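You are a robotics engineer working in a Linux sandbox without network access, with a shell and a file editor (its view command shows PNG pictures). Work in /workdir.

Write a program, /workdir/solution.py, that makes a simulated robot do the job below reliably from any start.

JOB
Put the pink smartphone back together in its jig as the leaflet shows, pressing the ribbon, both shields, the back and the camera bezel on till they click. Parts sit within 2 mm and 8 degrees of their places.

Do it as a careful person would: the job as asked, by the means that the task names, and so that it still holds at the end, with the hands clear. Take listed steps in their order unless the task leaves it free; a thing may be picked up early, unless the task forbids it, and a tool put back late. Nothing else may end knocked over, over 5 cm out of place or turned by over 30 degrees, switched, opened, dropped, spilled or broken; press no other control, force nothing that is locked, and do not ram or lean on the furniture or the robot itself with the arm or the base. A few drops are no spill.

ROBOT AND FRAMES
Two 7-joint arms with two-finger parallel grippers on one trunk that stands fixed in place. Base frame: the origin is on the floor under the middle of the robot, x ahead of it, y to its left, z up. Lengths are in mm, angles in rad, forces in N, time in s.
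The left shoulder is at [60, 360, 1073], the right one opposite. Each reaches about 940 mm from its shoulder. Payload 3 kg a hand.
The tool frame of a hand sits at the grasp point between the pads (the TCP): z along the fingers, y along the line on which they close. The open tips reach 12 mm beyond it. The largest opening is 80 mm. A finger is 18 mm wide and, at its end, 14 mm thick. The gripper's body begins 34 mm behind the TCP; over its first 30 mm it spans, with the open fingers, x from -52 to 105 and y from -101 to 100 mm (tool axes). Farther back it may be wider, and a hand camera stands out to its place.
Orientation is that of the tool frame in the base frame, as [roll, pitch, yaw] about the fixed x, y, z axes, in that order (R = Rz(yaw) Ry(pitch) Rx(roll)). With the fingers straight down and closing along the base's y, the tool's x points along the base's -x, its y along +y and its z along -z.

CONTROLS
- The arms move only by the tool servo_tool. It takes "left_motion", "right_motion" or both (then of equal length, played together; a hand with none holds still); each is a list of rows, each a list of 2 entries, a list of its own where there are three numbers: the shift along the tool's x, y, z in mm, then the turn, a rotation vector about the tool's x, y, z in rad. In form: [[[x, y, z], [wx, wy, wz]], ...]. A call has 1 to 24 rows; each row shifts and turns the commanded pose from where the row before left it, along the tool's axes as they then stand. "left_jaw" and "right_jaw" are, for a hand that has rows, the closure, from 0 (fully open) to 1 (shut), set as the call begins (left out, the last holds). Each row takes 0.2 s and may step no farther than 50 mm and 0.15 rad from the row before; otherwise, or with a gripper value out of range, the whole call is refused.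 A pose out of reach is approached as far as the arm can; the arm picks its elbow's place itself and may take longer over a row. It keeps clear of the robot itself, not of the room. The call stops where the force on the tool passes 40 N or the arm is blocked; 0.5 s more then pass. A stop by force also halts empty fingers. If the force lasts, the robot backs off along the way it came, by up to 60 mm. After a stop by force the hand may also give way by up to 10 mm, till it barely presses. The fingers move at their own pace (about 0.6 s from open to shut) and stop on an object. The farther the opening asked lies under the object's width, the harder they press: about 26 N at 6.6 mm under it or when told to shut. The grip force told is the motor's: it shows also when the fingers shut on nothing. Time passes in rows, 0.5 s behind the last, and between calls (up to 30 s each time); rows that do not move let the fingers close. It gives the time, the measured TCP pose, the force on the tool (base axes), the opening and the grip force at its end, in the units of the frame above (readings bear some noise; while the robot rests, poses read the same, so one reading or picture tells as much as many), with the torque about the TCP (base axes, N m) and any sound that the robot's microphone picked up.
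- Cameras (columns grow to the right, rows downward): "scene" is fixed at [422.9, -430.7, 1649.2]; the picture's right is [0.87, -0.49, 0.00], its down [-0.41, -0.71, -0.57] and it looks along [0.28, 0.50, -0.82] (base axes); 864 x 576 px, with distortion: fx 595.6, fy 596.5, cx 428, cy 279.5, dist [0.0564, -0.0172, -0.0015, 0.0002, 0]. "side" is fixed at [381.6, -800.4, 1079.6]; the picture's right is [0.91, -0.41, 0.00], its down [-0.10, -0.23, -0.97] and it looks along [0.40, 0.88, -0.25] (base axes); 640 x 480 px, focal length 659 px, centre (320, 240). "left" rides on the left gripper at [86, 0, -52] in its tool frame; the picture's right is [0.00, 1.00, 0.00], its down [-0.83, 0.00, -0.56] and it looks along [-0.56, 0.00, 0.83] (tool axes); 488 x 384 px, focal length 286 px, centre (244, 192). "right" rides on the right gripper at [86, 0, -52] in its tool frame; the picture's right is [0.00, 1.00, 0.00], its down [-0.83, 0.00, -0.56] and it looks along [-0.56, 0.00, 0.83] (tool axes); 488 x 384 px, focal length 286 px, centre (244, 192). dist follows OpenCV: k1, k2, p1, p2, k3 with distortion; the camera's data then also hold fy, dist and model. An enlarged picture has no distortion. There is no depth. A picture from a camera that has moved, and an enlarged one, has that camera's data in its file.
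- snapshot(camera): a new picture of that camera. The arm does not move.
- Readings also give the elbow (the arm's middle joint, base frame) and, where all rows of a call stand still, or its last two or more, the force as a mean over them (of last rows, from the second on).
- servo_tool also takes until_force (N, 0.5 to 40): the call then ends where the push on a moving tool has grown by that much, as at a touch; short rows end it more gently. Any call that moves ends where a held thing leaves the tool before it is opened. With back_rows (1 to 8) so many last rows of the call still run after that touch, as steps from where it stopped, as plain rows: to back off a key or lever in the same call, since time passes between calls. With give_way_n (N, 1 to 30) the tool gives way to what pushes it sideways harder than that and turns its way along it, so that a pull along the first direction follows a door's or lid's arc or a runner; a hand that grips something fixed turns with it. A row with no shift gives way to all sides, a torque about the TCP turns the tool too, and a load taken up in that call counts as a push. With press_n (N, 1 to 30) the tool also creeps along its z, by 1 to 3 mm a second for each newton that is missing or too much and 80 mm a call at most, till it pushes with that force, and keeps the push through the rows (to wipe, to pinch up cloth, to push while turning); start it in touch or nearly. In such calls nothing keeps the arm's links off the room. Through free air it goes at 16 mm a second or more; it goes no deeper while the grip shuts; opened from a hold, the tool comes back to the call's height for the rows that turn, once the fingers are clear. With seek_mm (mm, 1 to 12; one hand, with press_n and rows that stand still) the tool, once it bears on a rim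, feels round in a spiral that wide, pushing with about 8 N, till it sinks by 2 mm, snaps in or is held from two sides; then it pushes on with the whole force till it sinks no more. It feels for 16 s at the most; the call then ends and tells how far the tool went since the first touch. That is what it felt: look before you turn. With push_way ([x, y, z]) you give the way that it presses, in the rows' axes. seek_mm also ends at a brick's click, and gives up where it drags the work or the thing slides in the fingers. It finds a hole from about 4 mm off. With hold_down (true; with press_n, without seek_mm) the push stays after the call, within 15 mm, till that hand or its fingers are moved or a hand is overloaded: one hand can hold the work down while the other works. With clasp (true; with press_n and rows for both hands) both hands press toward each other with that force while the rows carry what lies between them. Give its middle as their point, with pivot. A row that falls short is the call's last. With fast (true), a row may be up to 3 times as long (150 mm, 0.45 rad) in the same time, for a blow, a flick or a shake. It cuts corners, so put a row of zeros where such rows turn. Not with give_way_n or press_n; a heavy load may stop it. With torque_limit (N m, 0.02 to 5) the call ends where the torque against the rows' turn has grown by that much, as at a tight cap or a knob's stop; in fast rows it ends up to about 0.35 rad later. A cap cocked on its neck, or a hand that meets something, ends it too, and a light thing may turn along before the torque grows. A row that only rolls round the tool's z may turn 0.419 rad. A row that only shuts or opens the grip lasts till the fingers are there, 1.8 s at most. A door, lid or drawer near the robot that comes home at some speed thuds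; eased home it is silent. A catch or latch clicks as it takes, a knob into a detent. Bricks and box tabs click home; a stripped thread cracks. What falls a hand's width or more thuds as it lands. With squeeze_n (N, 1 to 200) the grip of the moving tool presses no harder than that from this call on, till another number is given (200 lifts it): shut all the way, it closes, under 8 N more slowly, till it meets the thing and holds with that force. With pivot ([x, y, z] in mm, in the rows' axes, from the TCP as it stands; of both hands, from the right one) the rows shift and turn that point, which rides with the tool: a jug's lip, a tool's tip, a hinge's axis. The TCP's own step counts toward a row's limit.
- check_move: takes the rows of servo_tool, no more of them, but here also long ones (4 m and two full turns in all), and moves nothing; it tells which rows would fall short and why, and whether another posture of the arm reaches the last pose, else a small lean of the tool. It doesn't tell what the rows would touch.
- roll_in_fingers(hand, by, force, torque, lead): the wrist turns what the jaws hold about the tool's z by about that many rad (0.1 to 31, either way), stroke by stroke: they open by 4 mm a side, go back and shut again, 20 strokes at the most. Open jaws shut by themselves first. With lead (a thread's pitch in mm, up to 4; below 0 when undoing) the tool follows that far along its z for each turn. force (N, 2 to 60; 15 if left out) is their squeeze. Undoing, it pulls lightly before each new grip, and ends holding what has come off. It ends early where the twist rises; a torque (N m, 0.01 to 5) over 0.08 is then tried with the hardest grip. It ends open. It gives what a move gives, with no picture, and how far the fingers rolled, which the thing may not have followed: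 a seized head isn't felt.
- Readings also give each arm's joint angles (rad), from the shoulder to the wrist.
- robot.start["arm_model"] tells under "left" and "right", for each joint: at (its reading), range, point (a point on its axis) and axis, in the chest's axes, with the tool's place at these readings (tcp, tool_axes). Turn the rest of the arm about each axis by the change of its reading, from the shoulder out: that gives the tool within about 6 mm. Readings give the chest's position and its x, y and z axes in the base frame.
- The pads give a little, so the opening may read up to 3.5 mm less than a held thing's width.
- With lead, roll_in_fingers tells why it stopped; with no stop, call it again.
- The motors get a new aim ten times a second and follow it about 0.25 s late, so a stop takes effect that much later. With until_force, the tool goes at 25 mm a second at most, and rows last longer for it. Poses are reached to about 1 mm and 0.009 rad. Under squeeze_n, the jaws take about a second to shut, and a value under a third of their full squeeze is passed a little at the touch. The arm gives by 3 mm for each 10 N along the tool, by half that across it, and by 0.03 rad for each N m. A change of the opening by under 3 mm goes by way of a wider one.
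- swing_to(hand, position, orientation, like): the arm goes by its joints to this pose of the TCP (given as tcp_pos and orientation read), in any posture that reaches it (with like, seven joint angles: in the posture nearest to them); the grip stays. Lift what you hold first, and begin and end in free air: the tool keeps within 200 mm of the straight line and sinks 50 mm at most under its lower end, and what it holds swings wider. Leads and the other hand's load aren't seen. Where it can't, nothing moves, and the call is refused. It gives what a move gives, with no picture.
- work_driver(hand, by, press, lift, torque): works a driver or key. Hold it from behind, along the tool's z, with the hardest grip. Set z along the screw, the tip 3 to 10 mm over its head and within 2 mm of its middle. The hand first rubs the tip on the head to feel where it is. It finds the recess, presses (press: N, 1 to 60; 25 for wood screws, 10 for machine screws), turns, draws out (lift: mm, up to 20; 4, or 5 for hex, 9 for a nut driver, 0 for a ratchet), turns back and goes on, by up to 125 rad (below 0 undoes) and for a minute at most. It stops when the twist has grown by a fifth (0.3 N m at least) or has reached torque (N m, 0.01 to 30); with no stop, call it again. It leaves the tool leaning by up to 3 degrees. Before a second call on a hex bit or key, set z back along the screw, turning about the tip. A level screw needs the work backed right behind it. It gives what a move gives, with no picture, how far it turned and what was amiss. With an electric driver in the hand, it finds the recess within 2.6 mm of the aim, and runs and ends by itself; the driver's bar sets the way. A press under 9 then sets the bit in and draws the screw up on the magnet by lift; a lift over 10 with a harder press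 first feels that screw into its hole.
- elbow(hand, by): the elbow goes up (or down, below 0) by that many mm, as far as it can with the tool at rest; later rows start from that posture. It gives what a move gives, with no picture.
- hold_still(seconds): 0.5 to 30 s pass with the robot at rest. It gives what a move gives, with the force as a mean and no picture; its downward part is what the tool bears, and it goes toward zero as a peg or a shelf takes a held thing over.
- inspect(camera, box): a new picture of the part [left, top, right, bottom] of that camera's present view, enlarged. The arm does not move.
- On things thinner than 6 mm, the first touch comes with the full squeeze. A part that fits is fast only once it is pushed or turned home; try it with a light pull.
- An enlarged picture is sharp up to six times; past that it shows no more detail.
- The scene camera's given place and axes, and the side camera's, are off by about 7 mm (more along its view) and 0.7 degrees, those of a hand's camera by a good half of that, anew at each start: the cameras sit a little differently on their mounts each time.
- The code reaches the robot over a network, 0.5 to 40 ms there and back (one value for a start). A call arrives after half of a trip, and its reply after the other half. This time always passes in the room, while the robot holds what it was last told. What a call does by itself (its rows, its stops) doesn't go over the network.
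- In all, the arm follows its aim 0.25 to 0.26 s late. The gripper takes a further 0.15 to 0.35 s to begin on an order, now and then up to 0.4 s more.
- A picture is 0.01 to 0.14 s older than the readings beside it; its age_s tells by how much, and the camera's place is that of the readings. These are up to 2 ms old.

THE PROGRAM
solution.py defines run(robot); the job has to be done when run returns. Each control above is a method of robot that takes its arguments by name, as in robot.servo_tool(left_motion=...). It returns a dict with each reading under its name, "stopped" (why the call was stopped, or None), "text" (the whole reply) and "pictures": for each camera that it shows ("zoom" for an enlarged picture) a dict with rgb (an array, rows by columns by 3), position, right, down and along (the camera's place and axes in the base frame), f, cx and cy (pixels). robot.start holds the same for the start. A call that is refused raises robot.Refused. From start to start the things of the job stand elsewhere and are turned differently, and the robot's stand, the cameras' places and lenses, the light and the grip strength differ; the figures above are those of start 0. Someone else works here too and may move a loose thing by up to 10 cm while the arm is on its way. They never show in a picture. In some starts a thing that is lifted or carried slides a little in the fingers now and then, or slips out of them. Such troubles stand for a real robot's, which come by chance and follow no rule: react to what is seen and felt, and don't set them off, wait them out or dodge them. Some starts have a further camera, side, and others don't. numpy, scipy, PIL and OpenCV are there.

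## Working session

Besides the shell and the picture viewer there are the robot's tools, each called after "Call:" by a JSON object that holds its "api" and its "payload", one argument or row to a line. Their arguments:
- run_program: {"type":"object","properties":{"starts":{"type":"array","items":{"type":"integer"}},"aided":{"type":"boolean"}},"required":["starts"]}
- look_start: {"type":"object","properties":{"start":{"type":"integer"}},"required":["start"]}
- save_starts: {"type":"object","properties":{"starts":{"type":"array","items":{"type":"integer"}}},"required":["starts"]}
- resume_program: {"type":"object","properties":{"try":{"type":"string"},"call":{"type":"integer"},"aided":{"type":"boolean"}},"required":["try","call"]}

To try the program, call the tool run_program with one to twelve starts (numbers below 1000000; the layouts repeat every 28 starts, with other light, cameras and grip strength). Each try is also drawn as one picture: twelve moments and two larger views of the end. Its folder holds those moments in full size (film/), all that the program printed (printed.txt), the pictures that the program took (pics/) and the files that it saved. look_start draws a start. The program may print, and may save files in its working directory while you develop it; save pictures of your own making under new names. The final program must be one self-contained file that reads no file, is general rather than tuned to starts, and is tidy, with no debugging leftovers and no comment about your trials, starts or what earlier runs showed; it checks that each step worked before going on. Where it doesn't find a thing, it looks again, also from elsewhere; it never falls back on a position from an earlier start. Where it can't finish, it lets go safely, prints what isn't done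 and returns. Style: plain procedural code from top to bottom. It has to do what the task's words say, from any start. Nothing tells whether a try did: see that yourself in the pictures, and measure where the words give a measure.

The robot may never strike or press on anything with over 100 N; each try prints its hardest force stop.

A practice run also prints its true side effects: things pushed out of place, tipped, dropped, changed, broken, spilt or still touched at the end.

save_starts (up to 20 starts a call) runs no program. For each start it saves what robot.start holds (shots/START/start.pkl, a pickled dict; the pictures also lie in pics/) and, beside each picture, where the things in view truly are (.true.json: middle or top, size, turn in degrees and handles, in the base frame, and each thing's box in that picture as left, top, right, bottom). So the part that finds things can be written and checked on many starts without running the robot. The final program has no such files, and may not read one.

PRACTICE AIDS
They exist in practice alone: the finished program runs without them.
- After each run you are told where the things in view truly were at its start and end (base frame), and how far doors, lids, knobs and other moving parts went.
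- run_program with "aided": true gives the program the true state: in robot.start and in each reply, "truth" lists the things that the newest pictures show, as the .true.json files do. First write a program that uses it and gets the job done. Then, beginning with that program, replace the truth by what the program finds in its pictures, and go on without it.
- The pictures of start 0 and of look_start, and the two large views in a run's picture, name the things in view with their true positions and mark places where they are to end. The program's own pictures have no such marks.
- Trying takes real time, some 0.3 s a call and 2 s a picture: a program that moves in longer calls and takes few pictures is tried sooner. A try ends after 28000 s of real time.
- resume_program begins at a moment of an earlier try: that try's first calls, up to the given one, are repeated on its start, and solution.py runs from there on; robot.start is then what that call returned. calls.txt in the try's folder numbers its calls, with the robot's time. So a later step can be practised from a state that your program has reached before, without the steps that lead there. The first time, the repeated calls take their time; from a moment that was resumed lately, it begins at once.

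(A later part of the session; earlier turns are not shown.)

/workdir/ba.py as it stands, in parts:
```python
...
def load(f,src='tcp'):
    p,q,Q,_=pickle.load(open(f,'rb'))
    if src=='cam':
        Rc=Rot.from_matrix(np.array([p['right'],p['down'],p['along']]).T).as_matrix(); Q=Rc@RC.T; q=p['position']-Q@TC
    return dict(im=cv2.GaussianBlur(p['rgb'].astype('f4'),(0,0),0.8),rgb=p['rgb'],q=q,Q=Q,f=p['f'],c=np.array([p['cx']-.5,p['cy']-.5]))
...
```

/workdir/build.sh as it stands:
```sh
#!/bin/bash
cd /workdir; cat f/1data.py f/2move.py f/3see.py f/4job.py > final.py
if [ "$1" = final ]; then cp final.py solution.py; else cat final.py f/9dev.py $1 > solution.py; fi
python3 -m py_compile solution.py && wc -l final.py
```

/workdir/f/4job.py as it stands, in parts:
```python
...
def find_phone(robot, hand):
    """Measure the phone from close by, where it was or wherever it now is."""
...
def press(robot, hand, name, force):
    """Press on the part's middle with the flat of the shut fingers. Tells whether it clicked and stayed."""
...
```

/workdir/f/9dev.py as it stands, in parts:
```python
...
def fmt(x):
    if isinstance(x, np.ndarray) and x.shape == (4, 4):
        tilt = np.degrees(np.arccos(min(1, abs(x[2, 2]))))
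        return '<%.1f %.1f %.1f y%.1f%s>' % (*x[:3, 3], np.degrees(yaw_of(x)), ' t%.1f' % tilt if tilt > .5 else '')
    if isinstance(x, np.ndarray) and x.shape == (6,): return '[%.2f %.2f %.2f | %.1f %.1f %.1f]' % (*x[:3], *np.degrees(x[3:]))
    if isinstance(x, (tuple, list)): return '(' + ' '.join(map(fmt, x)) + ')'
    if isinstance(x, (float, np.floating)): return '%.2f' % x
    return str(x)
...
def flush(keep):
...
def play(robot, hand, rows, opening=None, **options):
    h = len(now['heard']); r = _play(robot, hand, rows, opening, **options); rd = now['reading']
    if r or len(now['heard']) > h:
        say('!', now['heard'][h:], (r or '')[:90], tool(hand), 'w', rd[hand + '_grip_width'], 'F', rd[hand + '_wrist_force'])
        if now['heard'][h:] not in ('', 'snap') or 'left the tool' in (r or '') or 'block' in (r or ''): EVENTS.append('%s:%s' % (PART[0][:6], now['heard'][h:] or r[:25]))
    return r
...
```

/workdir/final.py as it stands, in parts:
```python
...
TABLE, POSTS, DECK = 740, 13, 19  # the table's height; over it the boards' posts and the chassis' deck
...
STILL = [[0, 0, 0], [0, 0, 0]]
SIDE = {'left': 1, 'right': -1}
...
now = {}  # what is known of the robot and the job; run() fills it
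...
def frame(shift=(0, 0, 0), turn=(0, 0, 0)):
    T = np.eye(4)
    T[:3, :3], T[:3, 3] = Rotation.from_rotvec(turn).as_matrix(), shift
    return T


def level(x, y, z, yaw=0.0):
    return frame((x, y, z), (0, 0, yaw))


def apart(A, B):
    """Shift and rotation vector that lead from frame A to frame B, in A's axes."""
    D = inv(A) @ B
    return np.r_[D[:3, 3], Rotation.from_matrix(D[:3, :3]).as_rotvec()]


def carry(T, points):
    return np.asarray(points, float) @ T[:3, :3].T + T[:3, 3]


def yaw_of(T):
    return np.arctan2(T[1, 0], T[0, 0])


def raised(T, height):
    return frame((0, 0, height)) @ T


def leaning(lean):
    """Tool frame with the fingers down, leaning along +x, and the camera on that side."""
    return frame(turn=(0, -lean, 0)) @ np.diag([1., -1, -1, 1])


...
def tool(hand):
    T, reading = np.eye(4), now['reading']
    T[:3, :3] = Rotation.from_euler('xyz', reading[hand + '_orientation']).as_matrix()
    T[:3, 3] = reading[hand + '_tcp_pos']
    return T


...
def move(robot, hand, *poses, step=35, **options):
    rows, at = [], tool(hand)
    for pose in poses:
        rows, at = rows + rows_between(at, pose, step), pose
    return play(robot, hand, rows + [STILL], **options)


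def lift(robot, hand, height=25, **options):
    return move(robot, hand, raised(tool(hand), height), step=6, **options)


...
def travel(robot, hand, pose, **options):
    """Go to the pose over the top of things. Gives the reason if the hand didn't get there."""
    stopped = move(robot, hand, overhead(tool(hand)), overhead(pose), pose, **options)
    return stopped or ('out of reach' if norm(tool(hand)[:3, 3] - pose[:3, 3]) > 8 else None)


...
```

```bash
cd /workdir && cat f/9dev.py; cat f/x2.py; ls f runs | head -120
```

```text
# ================================================================ development logging
import pickle, time, traceback
np.set_printoptions(precision=2, suppress=True, linewidth=220)
LOG = open('log.txt', 'w'); VIEWS = []; STACK = []; EVENTS = []
def fmt(x):
    if isinstance(x, np.ndarray) and x.shape == (4, 4):
        tilt = np.degrees(np.arccos(min(1, abs(x[2, 2]))))
        return '<%.1f %.1f %.1f y%.1f%s>' % (*x[:3, 3], np.degrees(yaw_of(x)), ' t%.1f' % tilt if tilt > .5 else '')
    if isinstance(x, np.ndarray) and x.shape == (6,): return '[%.2f %.2f %.2f | %.1f %.1f %.1f]' % (*x[:3], *np.degrees(x[3:]))
    if isinstance(x, (tuple, list)): return '(' + ' '.join(map(fmt, x)) + ')'
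    if isinstance(x, (float, np.floating)): return '%.2f' % x
    return str(x)
def say(*a):
    print('%4.0f c%d' % (now['reading']['time_s'], CALLS[0]), '.' * len(STACK), *map(fmt, a), file=LOG, flush=True)
CALLS = [0]; FINDS = {}
def flush(keep):
    while len(VIEWS) > keep:
        v = VIEWS.pop(0); raw = np.clip(v['image'][..., ::-1], 0, 255).astype('u1').copy(); im = raw.copy(); txt = ''
        for k, (nm, (vv, o, T, share)) in enumerate(v['fits'].items()):
            for p in contour(vv, o, T)[1]: cv2.circle(im, tuple(np.round(p * 16).astype(int)), 10, (0, 0, 255) if nm == 'chassis' else (0, 255, 0), -1, cv2.LINE_AA, 4)
            txt += ' %.2f' % share
        im = im[::-1, ::-1].copy(); cv2.putText(im, txt, (380, 378), 0, .5, (0, 255, 255), 1)
        cv2.imwrite(v['tag'] + '.jpg', im, [1, 85])
        pickle.dump((dict(v, image=cv2.imencode('.png', raw)[1], fits={n: (f[0]['screens'], f[0]['eye'], f[2], f[3]) for n, f in v['fits'].items()})), open(v['tag'] + '.pkl', 'wb'))
NV = [0]; PART = ['']
_shoot = shoot
def shoot(*a):
    v = _shoot(*a); v['fits'] = {}; v['tag'] = 'n%03d_%s_%s' % (NV[0], PART[0].replace(' ', '')[:6], STACK[-1][:7] if STACK else ''); NV[0] += 1
    v['state'] = {k: (list(now[k]) if isinstance(now[k], list) else now[k]) for k in ('phone', 'fitted', 'deck', 'hand')}
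    flush(2); VIEWS.append(v); return v
def oname(o): return [n for n in OUTLINES if OUTLINES[n] is o][0]
def mark(views, o, r):
    for v in views: v['fits'][oname(o)] = (v, o, *r)
_refine = refine
def refine(views, o, *a):
    r = _refine(views, o, *a); mark(views, o, r); LAST[0] = r; return r
LAST = [None]
_measure = measure
def measure(views, o, *a):
    r = _measure(views, o, *a); mark(views, o, r); say('measure', views[0]['tag'][:4], r); return r
_play = play
def play(robot, hand, rows, opening=None, **options):
    h = len(now['heard']); r = _play(robot, hand, rows, opening, **options); rd = now['reading']
    if r or len(now['heard']) > h:
        say('!', now['heard'][h:], (r or '')[:90], tool(hand), 'w', rd[hand + '_grip_width'], 'F', rd[hand + '_wrist_force'])
        if now['heard'][h:] not in ('', 'snap') or 'left the tool' in (r or '') or 'block' in (r or ''): EVENTS.append('%s:%s' % (PART[0][:6], now['heard'][h:] or r[:25]))
    return r
def logged(fn, after=None):
    def g(*a, **k):
        if fn.__name__ == 'fit': PART[0] = a[2]; say('==', a[2])
        if fn.__name__ in ('nudge', 'put_down') or fn.__name__ == 'find' and FINDS.setdefault(PART[0], []).append(0) is None and len(FINDS[PART[0]]) > 1: EVENTS.append('%s:%s' % (PART[0][:6], fn.__name__))
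        c = CALLS[0]; before = now['phone']; STACK.append(fn.__name__)
        try: r = fn(*a, **k)
        finally: STACK.pop()
        t = after(r, a, c, before) if after else (r,)
        if t is not None: say(fn.__name__, *t)
        return r
    globals()[fn.__name__] = g
for fn in (fit, nudge, press, seat, deliver, put_down, inspect_place): logged(fn)
logged(find, lambda r, a, c, b: None)
logged(survey, lambda r, a, c, b: a[2:4])
logged(sightings, lambda r, a, c, b: (a[2], *r))
logged(examine, lambda r, a, c, b: (r and (r[0], r[2], LAST[0][1]),))
logged(recognise, lambda r, a, c, b: (a[0]['tag'][:4], r, mark([a[0]], OUTLINES[a[2]], r) if r[0] is not None else ''))
logged(grasp, lambda r, a, c, b: (r is not None and apart(inv(a[4]), r), 'w', now['reading'][a[1] + '_grip_width'], now['reading'][a[1] + '_grasp_force'], LAST[0][1]))
logged(settle, lambda r, a, c, b: (CALLS[0] - c, apart(a[2], tool(a[1]) @ a[3]), r or ''))
logged(sight_held, lambda r, a, c, b: (a[0]['tag'][:4], '' if r is a[2] else ('SLID', apart(a[2], r)), 'at', apart(place(a[1]), a[0]['tool'] @ r), LAST[0][1]))
logged(sight_phone, lambda r, a, c, b: (a[0]['tag'][:4], apart(b, now['phone']), LAST[0][1]))
for fn in (spot_phone, find_phone, pull_jig, push_jig_back): logged(fn, lambda r, a, c, b: (a[1], now['phone'], now['pulled']))
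logged(calibrate, lambda r, a, c, b: (a[1], apart(MOUNT, now['camera'][a[1]]), now['phone']))
logged(travel, lambda r, a, c, b: r and (r, a[2], tool(a[1]), now['reading'][a[1] + '_joint angles']))
logged(reachable, lambda r, a, c, b: None if r else (a[3], a[5]))
_ls = least_squares
def least_squares(*a, **k):
    r = _ls(*a, **k); say('lsq', len(r.fun), np.sqrt(np.mean(r.fun ** 2))); return r
class Counting:
    def __init__(s, r): s.r = r
    def __getattr__(s, n):
        x = getattr(s.r, n)
        if n in ('start', 'Refused'): return x
        def g(**k):
            CALLS[0] += 1; r = x(**k)
            if n == 'check_move' and 'every row is in reach' not in r['text']: say('CM', r['text'][:330].replace('\n', ' '), now['reading'][now['hand'] + '_joint angles'])
            return r
        return g
_run = run
def run(robot):
    try: _run(Counting(robot))
    except Exception: traceback.print_exc(file=LOG); print(traceback.format_exc()[-600:])
    flush(0); LOG.flush(); print('calls', CALLS[0], 'pics', NV[0], ' '.join(EVENTS)[:400])
def run(robot):
    h = 'left'
    now.update(reading=robot.hold_still(seconds=.5), heard='', hand=h, phone=level(645, 129, TABLE + DECK), pulled=0.0,
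               camera=dict.fromkeys(SIDE, np.array([[0.00036, -0.82468, -0.56555, 84.89618], [1.0, 0.00115, -0.00105, -3.1954], [0.00151, -0.56554, 0.82468, -47.02554], [0.0, 0.0, 0.0, 1.0]])), deck=dict.fromkeys(SIDE, 758.78),
               gaps={hand: [] for hand in SIDE}, survey={}, last={}, fitted=['logic board', 'socket board'], emptied=[])
    print(fmt(inspect_place(robot, h, 'logic board')), fmt(inspect_place(robot, h, 'socket board')))
    def steps_(tag, n, d, still):
        out = []; P = tool(h)
        for k in range(n):
            r = play(robot, h, [[(P[:3, :3].T @ [d, 0, 0]).tolist(), [0, 0, 0]]] * 2 + [STILL] * still)
            out.append('%.0f:%.0f' % (tool(h)[0, 3] - P[0, 3], now['reading'][h + '_wrist_force'][0]))
            if r: out.append('STOP')
        print(tag, ' '.join(out))
    for d, n in ((.5, 30), (1.5, 20), (.5, 25)):
        find_phone(robot, h)
        start = level(*carry(now['phone'], (-88 - 9 - 6, 0, 0))[:2], TABLE + 17, yaw_of(now['phone'])) @ leaning(0)
        travel(robot, h, raised(start, 40), opening=50); move(robot, h, start, step=5, until_force=4)
        steps_('push %.1f' % d, n, d, 0)
        now['phone'] = frame((tool(h)[0, 3] - start[0, 3] - 6, 0, 0)) @ now['phone']
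        move(robot, h, frame((-10, 0, 0)) @ tool(h), step=4); lift(robot, h, 45)
    flush(0)
f:
1data.py
2move.py
3see.py
4job.py
9dev.py
x1.py
x2.py

runs:
003_start0
004_start0
005_start0
006_start0
007_start0
008_start8
009_start8
010_start8
011_start36
011_start8
012_start1
013_start1
014_start1
015_start1
016_start1
017_start1
018_start1
019_start1
020_start1
021_start1
022_start1
023_start1
024_start1
025_start1
026_start1
027_start1
028_start1
029_start12
029_start14
029_start18
029_start20
029_start22
029_start25
029_start26
029_start27
029_start5
029_start6
029_start7
029_start9
030_start0
030_start1
030_start14
030_start5
031_start14
032_start14
033_start14
034_start14
035_start14
036_start0
036_start1
036_start14
036_start5
```

```bash
cd /workdir && ls runs/036_start14 | head -30; ls runs/036_start14/film; grep -n "== ribbon" -A200 runs/036_start14/log.txt | cut -c1-200 | grep -v "sight_phone\|settle\|measure" | head -120; cat runs/036_start14/printed.txt | tail -5
```

```text
calls.txt
film
film.png
log.txt
n000__spot_ph.jpg
n000__spot_ph.pkl
n001__calibra.jpg
n001__calibra.pkl
n002__calibra.jpg
n002__calibra.pkl
n003__calibra.jpg
n003__calibra.pkl
n004__calibra.jpg
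n004__calibra.pkl
n005__calibra.jpg
n005__calibra.pkl
n006__calibra.jpg
n006__calibra.pkl
n007__pull_ji.jpg
n007__pull_ji.pkl
n008__find_ph.jpg
n008__find_ph.pkl
n009__calibra.jpg
n009__calibra.pkl
n010__calibra.jpg
n010__calibra.pkl
n011__calibra.jpg
n011__calibra.pkl
n012__calibra.jpg
n012__calibra.pkl
00_0s.png
01_41s.png
02_77s.png
03_124s.png
04_177s.png
05_245s.png
06_306s.png
07_424s.png
08_582s.png
09_719s.png
10_841s.png
11_975s.png
215: 524 c401  == ribbon
216- 530 c403 ... recognise n099 (<743.3 -85.7 753.5 y9.6> 1.00) None
218- 532 c406 .. examine (<743.6 -85.1 753.3 y9.5> 10 1.00)
220- 541 c413 . grasp [-0.30 0.01 -0.08 | 0.0 0.2 -0.1] w 8.90 20.80 1.00
222- 546 c417 .. sight_held n103  at [0.81 0.63 8.29 | 0.0 -0.2 0.0] 0.95
225- 556 c427 .. sight_held n104  at [0.19 0.38 2.80 | 0.0 -0.2 0.0] 1.00
228- 572 c444 .. sight_held n105  at [0.24 -0.43 2.42 | 0.0 -0.2 -0.0] 1.00
231- 581 c453 .. sight_held n106  at [-0.30 0.04 2.07 | 0.0 -0.2 -0.0] 0.88
233- 584 c455 . deliver True
237- 588 c459 .. inspect_place [0.04 0.07 1.05 | 0.6 0.1 -0.4]
238- 599 c462 ... ! snap  <626.8 129.2 774.5 y-0.2 t0.5> w 0.30 F (-0.60 -2.20 9.10)
239- 600 c463 .. press True
243- 605 c467 .. inspect_place [0.11 -0.00 0.06 | -1.1 0.5 -0.4]
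244- 605 c467 . seat True
245- 605 c467  fit None
246- 605 c467  == lower shield
247- 608 c469 ... recognise n111 (<621.2 -93.8 753.7 y9.6> 0.95) None
249- 611 c472 .. examine (<621.1 -94.0 753.3 y9.7> 60 0.97)
251- 620 c478 . grasp [-0.15 -0.01 -0.14 | -0.0 -0.0 -0.0] w 59.70 10.90 0.89
253- 625 c482 .. sight_held n115  at [1.18 -0.18 9.55 | 0.2 -0.2 0.2] 0.81
256- 644 c501 .. sight_held n116  at [-0.17 0.03 2.14 | -0.2 0.4 0.2] 0.84
258- 647 c503 . deliver True
262- 651 c507 .. inspect_place [0.35 -0.22 1.45 | 0.3 0.7 0.0]
263- 662 c510 ... ! snap  <584.4 128.9 774.4 y-0.5> w 0.70 F (-2.30 -4.20 11.10)
264- 663 c511 .. press True
268- 668 c515 .. inspect_place [0.14 -0.08 0.04 | -0.5 2.4 0.2]
269- 668 c515 . seat True
270- 668 c515  fit None
271- 668 c515  == upper shield
272- 670 c517 ... recognise n121 (<651.7 -23.9 753.5 y9.6> 1.00) None
274- 673 c520 .. examine (<651.8 -23.9 753.3 y9.6> 44 1.00)
276- 684 c529 . grasp [-0.10 0.08 0.50 | -0.0 0.5 -0.0] w 44.00 7.20 0.94
278- 688 c533 .. sight_held n125  at [2.09 0.19 7.36 | -0.0 0.0 -0.1] 0.97
281- 697 c542 .. sight_held n126  at [-0.33 -0.22 3.90 | 0.0 0.0 -0.2] 0.97
283- 700 c544 . deliver True
287- 704 c548 .. inspect_place [0.01 0.06 1.36 | 0.1 -0.0 -0.2]
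288- 715 c551 ... ! snap  <684.3 122.8 774.5 y-0.5> w 0.10 F (-0.80 -0.90 9.60)
289- 717 c552 .. press True
293- 721 c556 .. inspect_place [0.00 0.15 0.14 | 0.1 0.1 -0.2]
294- 721 c556 . seat True
295- 721 c556  fit None
296- 721 c556  == back
297- 725 c558 ... recognise n131 (<724.2 -173.7 753.6 y9.6> 1.00) None
299- 727 c561 .. examine (<724.3 -173.7 753.6 y9.6 t0.8> 66 1.00)
301- 735 c566 . grasp [-0.81 0.09 0.03 | -0.0 -0.3 0.0] w 65.30 9.50 1.00
303- 740 c570 .. sight_held n135  at [-0.51 -1.39 8.58 | 0.1 -0.1 0.1] 0.88
306- 760 c589 .. sight_held n136  at [-0.47 -0.04 2.69 | 0.1 -0.1 0.1] 0.98
309- 764 c594 .. sight_held n137  at [0.28 0.13 2.23 | 0.1 -0.1 0.1] 0.99
311- 768 c596 . deliver True
313- 772 c600 .. inspect_place [0.38 0.19 0.56 | -0.5 0.3 -0.4]
314- 783 c603 ... ! snap  <641.8 129.4 775.8 y-0.8> w 0.00 F (-3.10 -5.20 10.30)
315- 785 c604 .. press True
317- 789 c608 .. inspect_place [0.27 0.30 -0.87 | 0.0 0.6 -0.0]
318- 789 c608 . seat True
319- 789 c608  fit None
320- 794 c610  == bezel
321- 799 c612 ... recognise n142 (<770.3 344.2 752.9 y1.7> 1.00) None
323- 802 c615 .. examine (<770.2 344.0 752.8 y1.7> 17 1.00)
325- 815 c623 . grasp [0.08 -0.03 -0.43 | 0.0 0.2 0.0] w 16.80 9.00 0.99
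327- 820 c627 .. sight_held n146  at [1.77 -0.98 6.24 | 0.1 -0.0 0.2] 0.98
330- 831 c639 .. sight_held n147  at [0.12 0.29 2.48 | 0.1 -0.0 0.2] 0.98
333- 848 c657 .. sight_held n148  at [-0.31 0.21 1.97 | 0.1 -0.0 0.2] 0.98
335- 852 c659 . deliver True
339- 856 c663 .. inspect_place [-0.11 0.14 1.11 | -0.2 -0.4 0.1]
340- 866 c666 ... ! snap, pop  <689.8 149.1 777.3 y-1.0> w 0.20 F (-2.80 0.60 11.00)
341- 867 c667 .. press False
345- 872 c671 .. inspect_place [0.01 -0.01 -0.29 | 0.4 0.1 0.1]
346- 884 c675 .. press False
350- 888 c679 .. inspect_place [0.08 -0.02 -0.34 | -0.6 -0.0 0.0]
351- 899 c682 ... ! pop, pop  <691.0 147.9 776.7 y-0.9> w 0.00 F (-10.90 3.40 27.50)
352- 900 c683 .. press False
356- 904 c687 .. inspect_place [0.09 0.29 0.14 | 2.8 -0.4 0.1]
357- 904 c687 . seat True
358- 904 c687  fit None
360- 906 c689 . find_phone left <640.4 129.1 758.7 y-0.3> 128.04
361- 924 c694 . !  stopped in row 2 (left hand): the force on the tool passed its limit at 40 N (the readings <565.2 128.9 758.4 y-0.6> w 49.60 F (-1.80 -0.40 0.80)
362- 929 c695 . !  stopped in row 23 (left hand): the force on the tool passed its limit at 40 N (the reading <575.9 127.5 759.8 y-0.6> w 49.60 F (-0.50 -0.50 0.70)
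364- 971 c706 . find_phone left <766.9 127.2 758.7 y-0.5> 128.04
365- 971 c706  push_jig_back left <766.9 127.2 758.7 y-0.5> 1.46
The phone is together.
calls 708 pics 159 bezel:snap, pop bezel:pop, pop
```

View /workdir/start0/pics/000_scene.png

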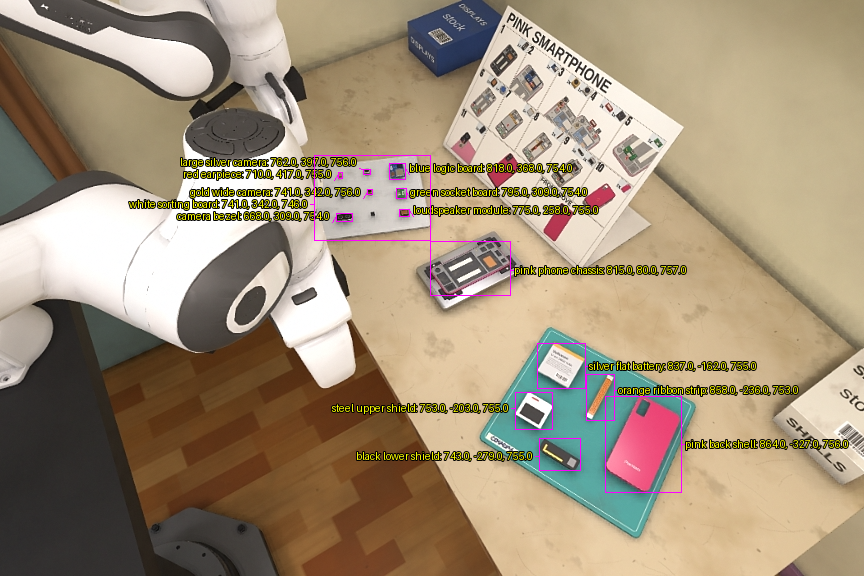

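```bash
cd /workdir && ls runs/036_start14 | grep -v "^n[0-9]"; ls runs/036_start14/pics | tail -5; sed -n 655,690p runs/036_start14/calls.txt | cut -c1-260
```

```text
calls.txt
film
film.png
log.txt
pics
printed.txt
solution.py
741_zoom.png
743_zoom.json
743_zoom.png
761_zoom.json
761_zoom.png
655 847.5 s servo_tool
656 848.5 s servo_tool
657 848.5 s inspect
658 850.1 s servo_tool
659 851.8 s servo_tool
660 853.5 s servo_tool
661 853.6 s inspect
662 855.5 s servo_tool
663 855.6 s inspect
664 861.5 s servo_tool
665 863.1 s servo_tool
666 865.6 s servo_tool
667 867.3 s servo_tool
668 869.5 s servo_tool
669 869.5 s inspect
670 871.5 s servo_tool
671 871.5 s inspect
672 877.8 s servo_tool
673 879.5 s servo_tool
674 882.0 s servo_tool
675 883.8 s servo_tool
676 885.9 s servo_tool
677 885.9 s inspect
678 888.0 s servo_tool
679 888.0 s inspect
680 894.3 s servo_tool
681 896.0 s servo_tool
682 898.6 s servo_tool
683 900.3 s servo_tool
684 901.8 s servo_tool
685 901.9 s inspect
686 903.8 s servo_tool
687 903.9 s inspect
688 906.0 s servo_tool
689 906.0 s inspect
690 909.8 s servo_tool
```

```bash
cd /workdir && for s in 0 1 5 14; do echo == $s; grep -n "calibrate\|inspect_place\|!" runs/036_start$s/log.txt | awk '/calibrate/ {print} {a[NR]=$0} END {for(i=NR-22;i<=NR;i++) print a[i]}' | cut -c1-170; done
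```

```text
== 0
3:  32 c16  calibrate left [3.10 -3.56 -5.58 | -0.0 -0.1 0.5] <814.9 80.0 758.8 y-0.1>
9:  75 c40  calibrate right [0.47 -0.88 -6.23 | -0.5 0.0 0.0] <687.6 79.3 759.0 y-0.1>
292: 681 c521 ... ! snap  <732.3 71.9 774.5 y0.1> w 0.00 F (-4.10 -1.40 9.00)
297: 687 c526 .. inspect_place [0.03 0.12 0.30 | 0.2 -0.1 0.0]
314: 718 c549 .. inspect_place [0.10 -0.01 0.46 | 0.4 0.3 -0.1]
315: 728 c552 ... ! snap  <687.9 79.5 775.8 y0.0> w 0.00 F (-2.80 -1.00 9.50)
318: 734 c557 .. inspect_place [-0.29 -0.10 -0.44 | 0.6 0.1 -0.1]
346: 767 c585 .. inspect_place [0.36 0.21 1.12 | 1.6 0.3 -0.3]
347: 776 c588 ... ! snap, pop  <738.8 99.3 777.3 y-0.7> w 0.00 F (-3.00 1.70 12.00)
352: 782 c593 .. inspect_place [0.09 0.10 -0.05 | 0.9 0.1 -0.3]
357: 797 c601 .. inspect_place [0.12 -0.01 -0.10 | -0.6 0.3 -0.3]
358: 807 c604 ... ! pop, pop  <738.6 99.1 776.8 y-0.3> w 0.60 F (-12.80 4.70 29.30)
359: 808 c605 ... ! snap  <737.9 99.3 786.1 y-0.3> w 0.60 F (-0.60 0.30 0.50)
364: 812 c609 .. inspect_place [0.09 -0.03 0.89 | -0.8 0.0 -0.5]
366: 821 c613 ... !  stopped in row 5 (left hand): the force on the tool changed by as much as was asked; the c <743.1 99.0 779.4 y-1.0 t14.7> w 0.20 F (0.30 -0.80 0.90)
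371: 828 c619 .. inspect_place [0.11 -0.01 -0.27 | -0.4 0.0 -0.5]
376: 842 c625 . !  stopped in row 3 (left hand): the force on the tool changed by as much as was asked; the c <599.3 78.5 757.4 y0.0> w 50.70 F (-0.20 -0.50 -0.10)
377: 847 c626 . !  stopped in row 19 (left hand): the force on the tool changed by as much as was asked; the  <608.1 78.2 757.0 y0.0> w 50.70 F (0.20 -0.30 0.20)
378: 852 c627 . !  stopped in row 24 (left hand): the force on the tool changed by as much as was asked; the  <619.5 78.7 758.2 y0.0> w 50.70 F (0.30 0.90 0.40)
379: 855 c628 . !  stopped in row 11 (left hand): the force on the tool changed by as much as was asked; the  <623.3 77.7 757.1 y-0.0> w 50.70 F (-0.40 1.30 -0.40)
384: 872 c637 . !  stopped in row 18 (left hand): the force on the tool passed its limit at 40 N (the reading <626.1 78.1 759.4 y-0.1> w 50.00 F (-1.70 -0.90 -0.10)
385: 874 c638 . !  stopped in row 7 (left hand): the force on the tool changed by as much as was asked; the c <627.1 77.0 759.2 y-0.1> w 50.10 F (-0.70 -0.40 -0.60)
386: 878 c639 . !  stopped in row 20 (left hand): the force on the tool passed its limit at 40 N (the reading <638.4 77.5 760.6 y-0.1> w 49.80 F (-0.30 0.10 0.80)
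387: 892 c642 . !  stopped in row 11 (left hand): the force on the tool passed its limit at 40 N (the reading <671.1 77.7 761.2 y-0.1> w 50.20 F (-1.80 -0.20 0.10)
392: 912 c652 . !  stopped in row 3 (left hand): the force on the tool changed by as much as was asked; the c <679.0 77.8 756.9 y-0.2> w 49.90 F (0.30 0.00 0.90)
== 1
3:  36 c17  calibrate right [-1.53 2.04 1.95 | -0.2 0.3 -0.0] <765.0 -20.4 758.6 y-0.0>
13:  86 c48  calibrate left [-0.89 -1.39 8.59 | -0.0 0.1 -0.5] <642.8 -21.4 758.9 y0.4>
328: 745 c537 .. inspect_place [-0.02 0.72 1.14 | -1.2 1.2 0.4]
331: 761 c545 .. inspect_place [-0.13 0.03 1.01 | -1.8 1.6 0.4]
333: 770 c548 ... !  stopped in row 5 (right hand): the force on the tool changed by as much as was asked; the  <649.5 -17.4 779.8 y1.1 t14.3> w 0.10 F (-0.10 0.30 0.20)
336: 777 c554 .. inspect_place [-0.79 0.36 0.95 | -2.8 0.4 0.1]
338: 786 c557 ... !  stopped in row 3 (right hand): the force on the tool changed by as much as was asked; the  <648.3 -17.0 780.1 y0.6 t14.3> w 0.10 F (0.70 0.30 1.10)
341: 793 c563 .. inspect_place [-0.04 0.37 1.45 | -0.6 1.0 0.4]
343: 804 c568 ... !  stopped in row 5 (right hand): the force on the tool changed by as much as was asked; the  <648.1 -17.6 780.0 y0.8 t14.6> w 0.00 F (-0.30 0.30 0.60)
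346: 811 c574 .. inspect_place [-0.66 0.18 1.28 | -4.0 -0.2 -0.2]
348: 821 c578 ... !  stopped in row 5 (right hand): the force on the tool changed by as much as was asked; the  <648.6 -17.1 780.1 y0.5 t14.3> w 0.10 F (-0.40 0.80 0.80)
363: 852 c604 .. inspect_place [0.01 0.48 0.77 | 1.0 0.1 -0.1]
364: 862 c607 ... ! snap  <643.8 -21.1 775.9 y0.0> w 0.00 F (-3.60 -2.70 10.40)
367: 868 c612 .. inspect_place [0.04 0.30 -0.76 | 0.0 0.3 -0.1]
386: 904 c640 .. inspect_place [0.21 0.48 1.50 | 3.4 -0.3 0.2]
387: 914 c643 ... ! snap, pop  <693.2 -0.5 777.3 y-0.1> w 0.00 F (-3.40 0.70 10.50)
392: 920 c648 .. inspect_place [0.05 -0.12 0.02 | -0.6 0.1 0.1]
397: 936 c656 .. inspect_place [-0.01 0.03 0.22 | -1.4 0.0 0.1]
398: 947 c659 ... ! pop, pop  <694.7 -0.1 776.6 y0.1> w 0.00 F (-11.40 7.00 28.80)
403: 952 c664 .. inspect_place [0.05 0.13 -0.13 | 0.5 -0.2 0.0]
408: 975 c672 . !  stopped in row 15 (right hand): the force on the tool changed by as much as was asked; the <560.1 -22.4 756.7 y0.3> w 50.10 F (-1.00 0.20 -0.40)
409: 989 c675 . !  stopped in row 16 (right hand): the force on the tool changed by as much as was asked; the <595.7 -22.4 757.1 y0.3> w 50.10 F (-0.20 -0.10 0.00)
410:1000 c678 . !  stopped in row 1 (right hand): the force on the tool changed by as much as was asked; the  <623.2 -22.1 756.8 y0.8> w 50.10 F (-1.90 1.00 -0.30)
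411:1008 c680 . !  stopped in row 10 (right hand): the force on the tool passed its limit at 40 N (the readin <642.1 -21.7 756.8 y0.8> w 50.10 F (-0.10 0.50 0.20)
416:1034 c691 . !  stopped in row 8 (right hand): the force on the tool passed its limit at 40 N (the reading <664.8 -20.5 757.1 y0.9> w 50.60 F (-0.80 0.40 0.60)
== 5
3:  32 c16  calibrate left [4.00 -0.72 4.45 | 0.3 0.2 0.1] <814.9 80.1 759.2 y0.0>
9:  75 c40  calibrate right [-3.81 0.54 -3.61 | -0.5 0.2 0.2] <693.9 81.6 759.0 y-0.0>
282: 710 c506 .. !  stopped in row 7 (right hand): the force on the tool changed by as much as was asked; the  <759.0 -32.9 762.4 y-10.6 t18.8> w 64.40 F (-0.30 -0.10 0.4
297: 752 c545 .. inspect_place [0.10 -0.02 0.02 | -1.0 -0.4 0.3]
322: 834 c619 .. inspect_place [-0.18 -0.03 1.12 | -1.3 0.2 0.2]
323: 844 c622 ... ! snap  <682.2 81.2 774.4 y0.0> w 0.10 F (-4.50 -2.70 8.80)
328: 850 c627 .. inspect_place [0.10 -0.00 0.02 | -1.8 -0.1 0.2]
347: 891 c663 .. inspect_place [0.27 0.13 1.42 | 0.5 0.2 -0.3]
348: 902 c666 ... ! snap  <638.3 82.5 774.5 y0.2> w 0.00 F (-2.60 -2.90 7.90)
353: 908 c671 .. inspect_place [0.17 -0.05 0.11 | 0.0 1.7 -0.4]
372: 953 c708 .. inspect_place [0.11 0.06 1.55 | 0.2 -0.1 -0.1]
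373: 962 c711 ... ! snap  <735.8 72.0 774.6 y0.1> w 0.00 F (0.90 0.10 2.60)
378: 968 c716 .. inspect_place [0.05 0.15 0.28 | 0.1 -0.1 -0.0]
395:1016 c754 .. inspect_place [0.29 0.07 0.65 | 0.2 -0.1 -0.1]
396:1026 c757 ... ! snap  <694.3 81.3 775.9 y0.0> w 0.00 F (-4.30 -2.50 9.30)
399:1032 c762 .. inspect_place [0.01 -0.06 -0.59 | 0.2 0.1 -0.1]
419:1085 c804 .. inspect_place [0.35 -0.08 2.01 | 0.2 -0.9 -0.9]
420:1095 c807 ... ! snap, pop  <745.5 102.7 777.2 y-0.1> w 0.20 F (-2.70 0.60 11.30)
425:1101 c812 .. inspect_place [0.19 0.02 -0.32 | 1.4 0.2 -1.0]
430:1117 c820 .. inspect_place [0.18 0.02 -0.07 | 1.2 -0.5 -1.0]
431:1128 c823 ... ! pop, pop  <744.2 101.2 776.7 y0.1> w 0.70 F (-9.80 4.70 27.50)
436:1133 c828 .. inspect_place [0.22 0.09 -0.16 | 2.0 -0.3 -1.1]
441:1160 c836 . !  stopped in row 7 (left hand): the force on the tool passed its limit at 40 N (the readings <634.7 81.3 759.1 y0.1> w 49.80 F (-0.10 -0.40 0.40)
442:1172 c839 . !  stopped in row 5 (left hand): the force on the tool passed its limit at 40 N (the readings <664.5 81.2 759.7 y0.1> w 49.80 F (-0.70 0.90 0.40)
443:1187 c842 . !  stopped in row 18 (left hand): the force on the tool changed by as much as was asked; the  <703.1 80.9 760.3 y0.1> w 49.80 F (-1.10 -0.50 -0.70)
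== 14
3:  33 c16  calibrate left [-3.14 -1.59 4.93 | -0.2 -0.1 -0.0] <764.9 130.0 758.8 y-0.0>
9:  74 c39  calibrate right [6.37 -2.90 -9.58 | 0.2 0.1 -0.1] <639.6 129.2 759.3 y-0.4>
168: 436 c334 .. inspect_place [0.26 -0.05 0.28 | -0.2 -0.3 0.2]
187: 468 c359 .. inspect_place [-0.28 0.07 -0.03 | 0.9 -0.2 0.0]
212: 524 c401 .. inspect_place [0.23 -0.19 0.08 | -0.3 -0.1 0.0]
237: 588 c459 .. inspect_place [0.04 0.07 1.05 | 0.6 0.1 -0.4]
238: 599 c462 ... ! snap  <626.8 129.2 774.5 y-0.2 t0.5> w 0.30 F (-0.60 -2.20 9.10)
243: 605 c467 .. inspect_place [0.11 -0.00 0.06 | -1.1 0.5 -0.4]
262: 651 c507 .. inspect_place [0.35 -0.22 1.45 | 0.3 0.7 0.0]
263: 662 c510 ... ! snap  <584.4 128.9 774.4 y-0.5> w 0.70 F (-2.30 -4.20 11.10)
268: 668 c515 .. inspect_place [0.14 -0.08 0.04 | -0.5 2.4 0.2]
287: 704 c548 .. inspect_place [0.01 0.06 1.36 | 0.1 -0.0 -0.2]
288: 715 c551 ... ! snap  <684.3 122.8 774.5 y-0.5> w 0.10 F (-0.80 -0.90 9.60)
293: 721 c556 .. inspect_place [0.00 0.15 0.14 | 0.1 0.1 -0.2]
313: 772 c600 .. inspect_place [0.38 0.19 0.56 | -0.5 0.3 -0.4]
314: 783 c603 ... ! snap  <641.8 129.4 775.8 y-0.8> w 0.00 F (-3.10 -5.20 10.30)
317: 789 c608 .. inspect_place [0.27 0.30 -0.87 | 0.0 0.6 -0.0]
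339: 856 c663 .. inspect_place [-0.11 0.14 1.11 | -0.2 -0.4 0.1]
340: 866 c666 ... ! snap, pop  <689.8 149.1 777.3 y-1.0> w 0.20 F (-2.80 0.60 11.00)
345: 872 c671 .. inspect_place [0.01 -0.01 -0.29 | 0.4 0.1 0.1]
350: 888 c679 .. inspect_place [0.08 -0.02 -0.34 | -0.6 -0.0 0.0]
351: 899 c682 ... ! pop, pop  <691.0 147.9 776.7 y-0.9> w 0.00 F (-10.90 3.40 27.50)
356: 904 c687 .. inspect_place [0.09 0.29 0.14 | 2.8 -0.4 0.1]
361: 924 c694 . !  stopped in row 2 (left hand): the force on the tool passed its limit at 40 N (the readings <565.2 128.9 758.4 y-0.6> w 49.60 F (-1.80 -0.40 0.80)
362: 929 c695 . !  stopped in row 23 (left hand): the force on the tool passed its limit at 40 N (the reading <575.9 127.5 759.8 y-0.6> w 49.60 F (-0.50 -0.50 0.70)
```

```bash
cd /workdir && cat > mkres.py <<'EOF'
# usage: python3 mkres.py RUN nNNN  -> prints a python snippet that rebuilds `now` as it stood at that view
import sys, glob, pickle, numpy as np
run, tag = sys.argv[1:3]
cams = {}; st = None
for f in sorted(glob.glob(f'runs/{run}/n*.pkl')):
    v = pickle.load(open(f, 'rb'))
    st = v['state']
    if 'calibra' not in f and 'inspect' in f: cams[st['hand']] = np.linalg.inv(v['tool']) @ v['eye']
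    if f.split('/')[-1].startswith(tag): break
r = lambda a: 'np.array(%s)' % np.round(a, 6).tolist()
print(f"""def restore(robot):
    now.update(reading=robot.hold_still(seconds=.5), heard='', hand={st['hand']!r}, phone={r(st['phone'])}, pulled=128.0,
               camera={{{', '.join(f'{h!r}: {r(c)}' for h, c in cams.items())}}}, deck={ {h: round(float(z), 2) for h, z in st['deck'].items()} },
               gaps={{hand: [] for hand in SIDE}}, yaw=dict.fromkeys(SIDE, 0), seen={{}}, fitted={st['fitted']})
""")
EOF
ls runs/036_start14/*bezel*.jpg; python3 mkres.py 036_start14 n150 > f/r14.py; cat f/r14.py
```

```text
runs/036_start14/n142_bezel_examine.jpg
runs/036_start14/n143_bezel_examine.jpg
runs/036_start14/n144_bezel_grasp.jpg
runs/036_start14/n145_bezel_deliver.jpg
runs/036_start14/n146_bezel_deliver.jpg
runs/036_start14/n147_bezel_deliver.jpg
runs/036_start14/n148_bezel_deliver.jpg
runs/036_start14/n149_bezel_inspect.jpg
runs/036_start14/n150_bezel_inspect.jpg
runs/036_start14/n151_bezel_inspect.jpg
runs/036_start14/n152_bezel_inspect.jpg
runs/036_start14/n153_bezel_inspect.jpg
runs/036_start14/n154_bezel_inspect.jpg
runs/036_start14/n155_bezel_inspect.jpg
runs/036_start14/n156_bezel_inspect.jpg
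runs/036_start14/n157_bezel_find_ph.jpg
runs/036_start14/n158_bezel_find_ph.jpg
def restore(robot):
    now.update(reading=robot.hold_still(seconds=.5), heard='', hand='left', phone=np.array([[0.999837, 0.018063, 4.8e-05, 639.551157], [-0.018063, 0.999837, -2.9e-05, 129.662163], [-4.8e-05, 2.8e-05, 1.0, 758.75179], [0.0, 0.0, 0.0, 1.0]]), pulled=128.0,
               camera={'left': np.array([[-0.000648, -0.824848, -0.5653, 84.849079], [0.999998, 0.000415, -0.001751, -3.138249], [0.001679, -0.5653, 0.824846, -46.930264], [0.0, 0.0, 0.0, 1.0]]), 'right': np.array([[0.002623, -0.828842, -0.559421, 94.077806], [0.999996, 0.001841, 0.001962, 6.370419], [-0.000597, -0.559424, 0.828844, -58.193533], [0.0, 0.0, 0.0, 1.0]])}, deck={'left': 758.76, 'right': 759.27},
               gaps={hand: [] for hand in SIDE}, yaw=dict.fromkeys(SIDE, 0), seen={}, fitted=['logic board', 'gold camera', 'silver camera', 'earpiece', 'black camera', 'socket board', 'loudspeaker', 'coin motor', 'battery', 'ribbon', 'lower shield', 'upper shield', 'back'])
```

```bash
cd /workdir && cat > f/xa.py <<'EOF'
def stepdown(robot, h, x, y, ztop, n, tag, d=.3):
    pose = now['phone'] @ frame((x, y, ztop + 12)) @ leaning(0)
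    travel(robot, h, raised(pose, 15), opening=0)
    move(robot, h, raised(pose, 1.5), step=3)
    r = robot.hold_still(seconds=.5); now['reading'] = r; F0 = np.array(r[h + '_wrist_force']); out = []
    for k in range(n):
        now['heard'] = ''
        play(robot, h, [[[0, 0, d], [0, 0, 0]], STILL, STILL])
        F = np.array(now['reading'][h + '_wrist_force']) - F0
        out.append('%.1f:%.1f%s' % (tool(h)[2, 3] - pose[2, 3], F[2], ' <' + now['heard'] + '>' if now['heard'] else ''))
        if F[2] > 13: break
    now['heard'] = ''; lift(robot, h)
    print(tag, ' '.join(out), 'lift', now['heard'])
def run(robot):
    restore(robot); h = 'left'
    stepdown(robot, h, 49.9, 21.1, 6.5, 24, 'bezel')
    stepdown(robot, h, 0, 0, 4.6, 24, 'back')
    stepdown(robot, h, 49.9, 21.1, 6.5, 24, 'bezel')
    stepdown(robot, h, 0, 0, 4.6, 24, 'back')
    print(robot.hold_still(seconds=.5)['text'][-300:])
    flush(0)
EOF
cat f/r14.py f/xa.py > f/x3.py; ./build.sh f/x3.py
```

```text
917 final.py
```

Call:
{"api": "resume_program", "payload": {
  "try": "036_start14",
  "call": 663,
  "aided": true
}}

```text
start 14: the program ran to its end; ended at 992 s after 112 calls; force stops 0; side effects: pr jig was pushed out of place; picture: runs/037_start14/film.png
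truly, at the start (base frame, mm): blue logic board middle [885.0, 458.0, 754.0], turned -88.0 degrees; green socket board middle [887.0, 394.0, 754.0], turned -88.0 degrees; loudspeaker module middle [889.0, 340.0, 755.0], turned -88.0 degrees; large silver camera middle [823.0, 462.0, 756.0], turned -88.0 degrees; gold wide camera middle [825.0, 404.0, 756.0], turned -88.0 degrees; silver flat battery middle [745.0, -8.0, 755.0], turned -80.0 degrees; orange ribbon strip middle [744.0, -85.0, 753.0], turned -80.0 degrees; steel upper shield middle [652.0, -24.0, 755.0], turned -80.0 degrees; black lower shield middle [621.0, -94.0, 755.0], turned -80.0 degrees; pink back shell middle [724.0, -174.0, 756.0], turned -80.0 degrees; camera bezel middle [770.0, 344.0, 754.0], turned -88.0 degrees; teal sorting board middle [701.0, -95.0, 748.0], turned -80.0 degrees
truly, at the end (base frame, mm): blue logic board middle [677.0, 120.0, 758.0], turned -90.0 degrees; green socket board middle [584.0, 131.0, 758.0], turned -90.0 degrees; loudspeaker module middle [584.0, 108.0, 759.0], turned -90.0 degrees; large silver camera middle [697.0, 149.0, 760.0], turned -90.0 degrees; silver flat battery middle [627.0, 129.0, 759.0], turned -90.0 degrees; orange ribbon strip middle [627.0, 129.0, 761.0], turned -91.0 degrees; steel upper shield middle [683.0, 121.0, 761.0], turned -91.0 degrees; black lower shield middle [584.0, 129.0, 761.0], turned -90.0 degrees; pink back shell middle [640.0, 129.0, 761.0], turned -90.0 degrees; camera bezel middle [690.0, 150.0, 764.0], turned -91.0 degrees; pink phone chassis middle [640.0, 129.0, 757.0], turned -90.0 degrees; aluminium phone jig middle [640.0, 129.0, 749.0], turned -90.0 degrees; teal sorting board middle [701.0, -95.0,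 748.0], turned -80.0 degrees; white sorting board middle [825.0, 404.0, 746.0], turned -88.0 degrees; smartphone leaflet middle [1080.0, 210.0, 873.0], turned -92.0 degrees
bezel 2.5:0.2 2.6:0.3 1.7:0.7 1.7:1.6 1.4:1.5 0.8:1.7 <snap> 0.8:1.8 0.7:3.2 0.6:3.5 0.6:3.4 0.6:3.6 0.6:2.8 0.6:3.5 0.6:5.1 0.5:8.1 0.5:7.0 0.5:7.7 0.5:9.7 0.5:9.9 0.5:8.9 0.3:9.2 0.1:10.2 <pop> 0.1:10.9 0.1:10.6 lift 
back 2.1:0.0 2.2:1.2 2.2:0.1 2.2:-0.7 1.0:0.1 1.1:0.6 1.1:0.4 1.1:0.3 0.7:1.5 <snap> 0.6:3.3 0.6:2.9 0.6:4.5 0.6:4.4 0.6:3.0 0.6:4.2 0.6:4.5 0.5:7.3 0.5:7.2 0.5:7.9 0.5:7.3 0.5:9.4 0.5:9.8 0.5:9.7 0.5:11.6 lift 
bezel 1.2:-1.2 1.2:0.5 0.5:1.4 0.5:2.2 0.5:2.6 0.5:2.8 0.5:3.0 0.5:3.2 0.4:4.7 0.5:3.2 0.4:4.0 0.4:4.9 0.2:6.3 0.2:8.7 0.2:9.4 0.2:9.5 0.2:10.0 0.2:10.1 0.2:9.5 0.2:8.9 -0.1:11.2 <pop> -0.1:10.8 -0.1:12.2 -0.1:11.7 lift 
back 0.9:1.3 0.6:1.8 <snap> 0.9:0.6 0.8:3.6 0.5:3.5 0.5:2.7 0.5:2.6 0.5:3.2 0.5:5.0 0.5:5.1 0.5:6.1 0.5:5.6 0.4:7.7 0.4:7.5 0.4:6.9 0.5:6.8 0.5:7.4 0.5:9.1 0.5:7.8 0.5:12.2 0.5:10.9 0.4:13.5 lift 
.05]
right_wrist_torque: [0.0, -0.03, -0.01]
right_grip_width: 60.0
right_grasp_force: 0.0
right_joint angles: [0.195, -0.403, -0.168, 2.787, -0.173, 0.459, -2.967]
right_elbow: [13.1, -385.3, 1395.6]
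chest position: [-0.1, 0.0, 1072.9]
chest axes: [[1.0, 0.0, 0.0], [0.0, 1.0, 0.0], [0.0, 0.0, 1.0]]
```

```bash
cd /workdir && cat > f/xa.py <<'EOF'
def run(robot):
    restore(robot); h = 'left'
    print(press(robot, h, 'bezel', 4), now['heard'], now['reading'][h + '_wrist_force']); now['heard'] = ''
    find_phone(robot, h)
    start = level(*carry(now['phone'], (-88 - 9 - 6, 0, 0))[:2], TABLE + 17, yaw_of(now['phone'])) @ leaning(0)
    travel(robot, h, raised(start, 40), opening=50); move(robot, h, start, step=5, until_force=4)
    r = robot.hold_still(seconds=.5); now['reading'] = r; print('F0', r[h + '_wrist_force'])
    for k in range(16):
        t0 = now['reading']['time_s']; x0 = tool(h)[0, 3]
        s = play(robot, h, [STILL] * 10, press_n=4 if k < 8 else 6, push_way=tool(h)[0, :3].tolist())
        print('%.1fs' % (now['reading']['time_s'] - t0), fmt(apart(start, tool(h))), now['reading'][h + '_wrist_force'], now['heard'], s or '')
        if tool(h)[0, 3] - start[0, 3] > 125: break
    flush(0)
EOF
cat f/r14.py f/xa.py > f/x3.py; ./build.sh f/x3.py
```

```text
917 final.py
```

Call:
{"api": "resume_program", "payload": {
  "try": "036_start14",
  "call": 663
}}

```text
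start 14: the program ran to its end; ended at 918 s after 26 calls; force stops 1, the hardest at 40 N; side effects: pr jig was pushed out of place; pr jig is still touched; picture: runs/038_start14/film.png
truly, at the start (base frame, mm): blue logic board middle [885.0, 458.0, 754.0], turned -88.0 degrees; green socket board middle [887.0, 394.0, 754.0], turned -88.0 degrees; loudspeaker module middle [889.0, 340.0, 755.0], turned -88.0 degrees; large silver camera middle [823.0, 462.0, 756.0], turned -88.0 degrees; gold wide camera middle [825.0, 404.0, 756.0], turned -88.0 degrees; silver flat battery middle [745.0, -8.0, 755.0], turned -80.0 degrees; orange ribbon strip middle [744.0, -85.0, 753.0], turned -80.0 degrees; steel upper shield middle [652.0, -24.0, 755.0], turned -80.0 degrees; black lower shield middle [621.0, -94.0, 755.0], turned -80.0 degrees; pink back shell middle [724.0, -174.0, 756.0], turned -80.0 degrees; camera bezel middle [770.0, 344.0, 754.0], turned -88.0 degrees; teal sorting board middle [701.0, -95.0, 748.0], turned -80.0 degrees
truly, at the end (base frame, mm): pink back shell middle [653.0, 129.0, 761.0], turned -91.0 degrees; camera bezel middle [704.0, 149.0, 764.0], turned -91.0 degrees; aluminium phone jig middle [653.0, 129.0, 749.0], turned -91.0 degrees; pink phone chassis middle [653.0, 129.0, 757.0], turned -91.0 degrees; teal sorting board middle [701.0, -95.0, 748.0], turned -80.0 degrees; white sorting board middle [825.0, 404.0, 746.0], turned -88.0 degrees
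True snap [0.1, -0.5, -0.2]
F0 [0.3, -0.8, 1.2]
2.5s [6.10 -2.62 -0.80 | -0.1 -0.3 0.2] [-3.4, -0.4, 1.8]  
2.6s [6.80 -2.52 -0.30 | -0.1 -0.3 0.2] [-2.7, 1.3, 1.4]  
2.5s [7.50 -2.53 -0.60 | -0.1 -0.3 0.2] [-4.0, 0.9, 1.1]  
2.5s [8.60 -2.44 -0.60 | -0.1 -0.2 0.3] [-1.5, 0.3, 1.8]  
2.6s [8.60 -2.54 -0.60 | -0.1 -0.2 0.4] [-3.5, -0.7, 0.9]  
2.5s [9.10 -2.64 -0.70 | -0.1 -0.3 0.4] [-3.3, 0.2, 0.9]  
2.5s [9.10 -2.64 -0.60 | -0.1 -0.2 0.4] [-3.5, 1.3, 0.3]  
2.5s [9.50 -2.34 -0.70 | -0.1 -0.2 0.4] [-4.5, 0.2, 0.8]  
2.6s [10.10 -2.05 -1.10 | -0.1 -0.3 0.4] [-4.7, 0.2, 1.6]  
2.5s [10.80 -2.35 -1.30 | -0.1 -0.3 0.4] [-6.3, 1.2, 2.7]  
2.5s [10.80 -2.35 -1.30 | -0.1 -0.3 0.4] [-6.7, 0.5, 1.5]  
1.8s [11.60 -2.26 -1.40 | -0.1 -0.2 0.4] [-1.1, -0.2, 1.3]  stopped in row 7 (left hand): the force on the tool passed its limit at 40 N (the readings are from after the stop); the commanded pose is now the measured one
2.5s [14.20 -1.88 -1.30 | -0.1 -0.2 0.4] [-3.2, -1.2, 0.6]  
2.5s [16.80 -1.60 -1.70 | -0.1 -0.3 0.4] [-4.7, -1.1, 1.5]  
2.6s [18.10 -2.01 -1.60 | -0.1 -0.2 0.4] [-3.4, -0.6, 0.3]  
2.5s [19.80 -1.92 -1.40 | -0.1 -0.2 0.4] [-3.4, -0.1, 2.1]
```

```bash
cd /workdir && cat > f/xa.py <<'EOF'
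def pushes(robot, h, dist, step, lean, opening, z):
    find_phone(robot, h); p0 = now['phone'][0, 3]
    start = level(*carry(now['phone'], (-88 - 6, 0, 0))[:2], TABLE + z, yaw_of(now['phone'])) @ leaning(lean) @ frame((-9, 0, -12))
    travel(robot, h, raised(start, 40), opening=opening); move(robot, h, start, step=5, until_force=4)
    out = []
    for k in range(10):
        s = move(robot, h, frame((dist + 6, 0, 0)) @ start, step=step)
        out.append('%.0f%s' % (tool(h)[0, 3] - start[0, 3] - 6, '!' if s else ''))
        if not s: break
    now['phone'] = frame((tool(h)[0, 3] - start[0, 3] - 6, 0, 0)) @ now['phone']
    move(robot, h, frame((-8, 0, 0)) @ tool(h), step=4); lift(robot, h, 45)
    print(step, lean, opening, z, ' '.join(out), now['heard'])
def run(robot):
    restore(robot); h = 'left'
    print(press(robot, h, 'bezel', 4), now['heard'], now['reading'][h + '_wrist_force']); now['heard'] = ''
    pushes(robot, h, 50, 5, 0, 50, 5)
    pushes(robot, h, 50, 15, 0, 50, 5)
    pushes(robot, h, 50, 2, .3, 0, 4)
    pushes(robot, h, 50, 2, .3, 50, 4)
    find_phone(robot, h)
    flush(0)
EOF
cat f/r14.py f/xa.py > f/x3.py; ./build.sh f/x3.py
```

```text
917 final.py
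```

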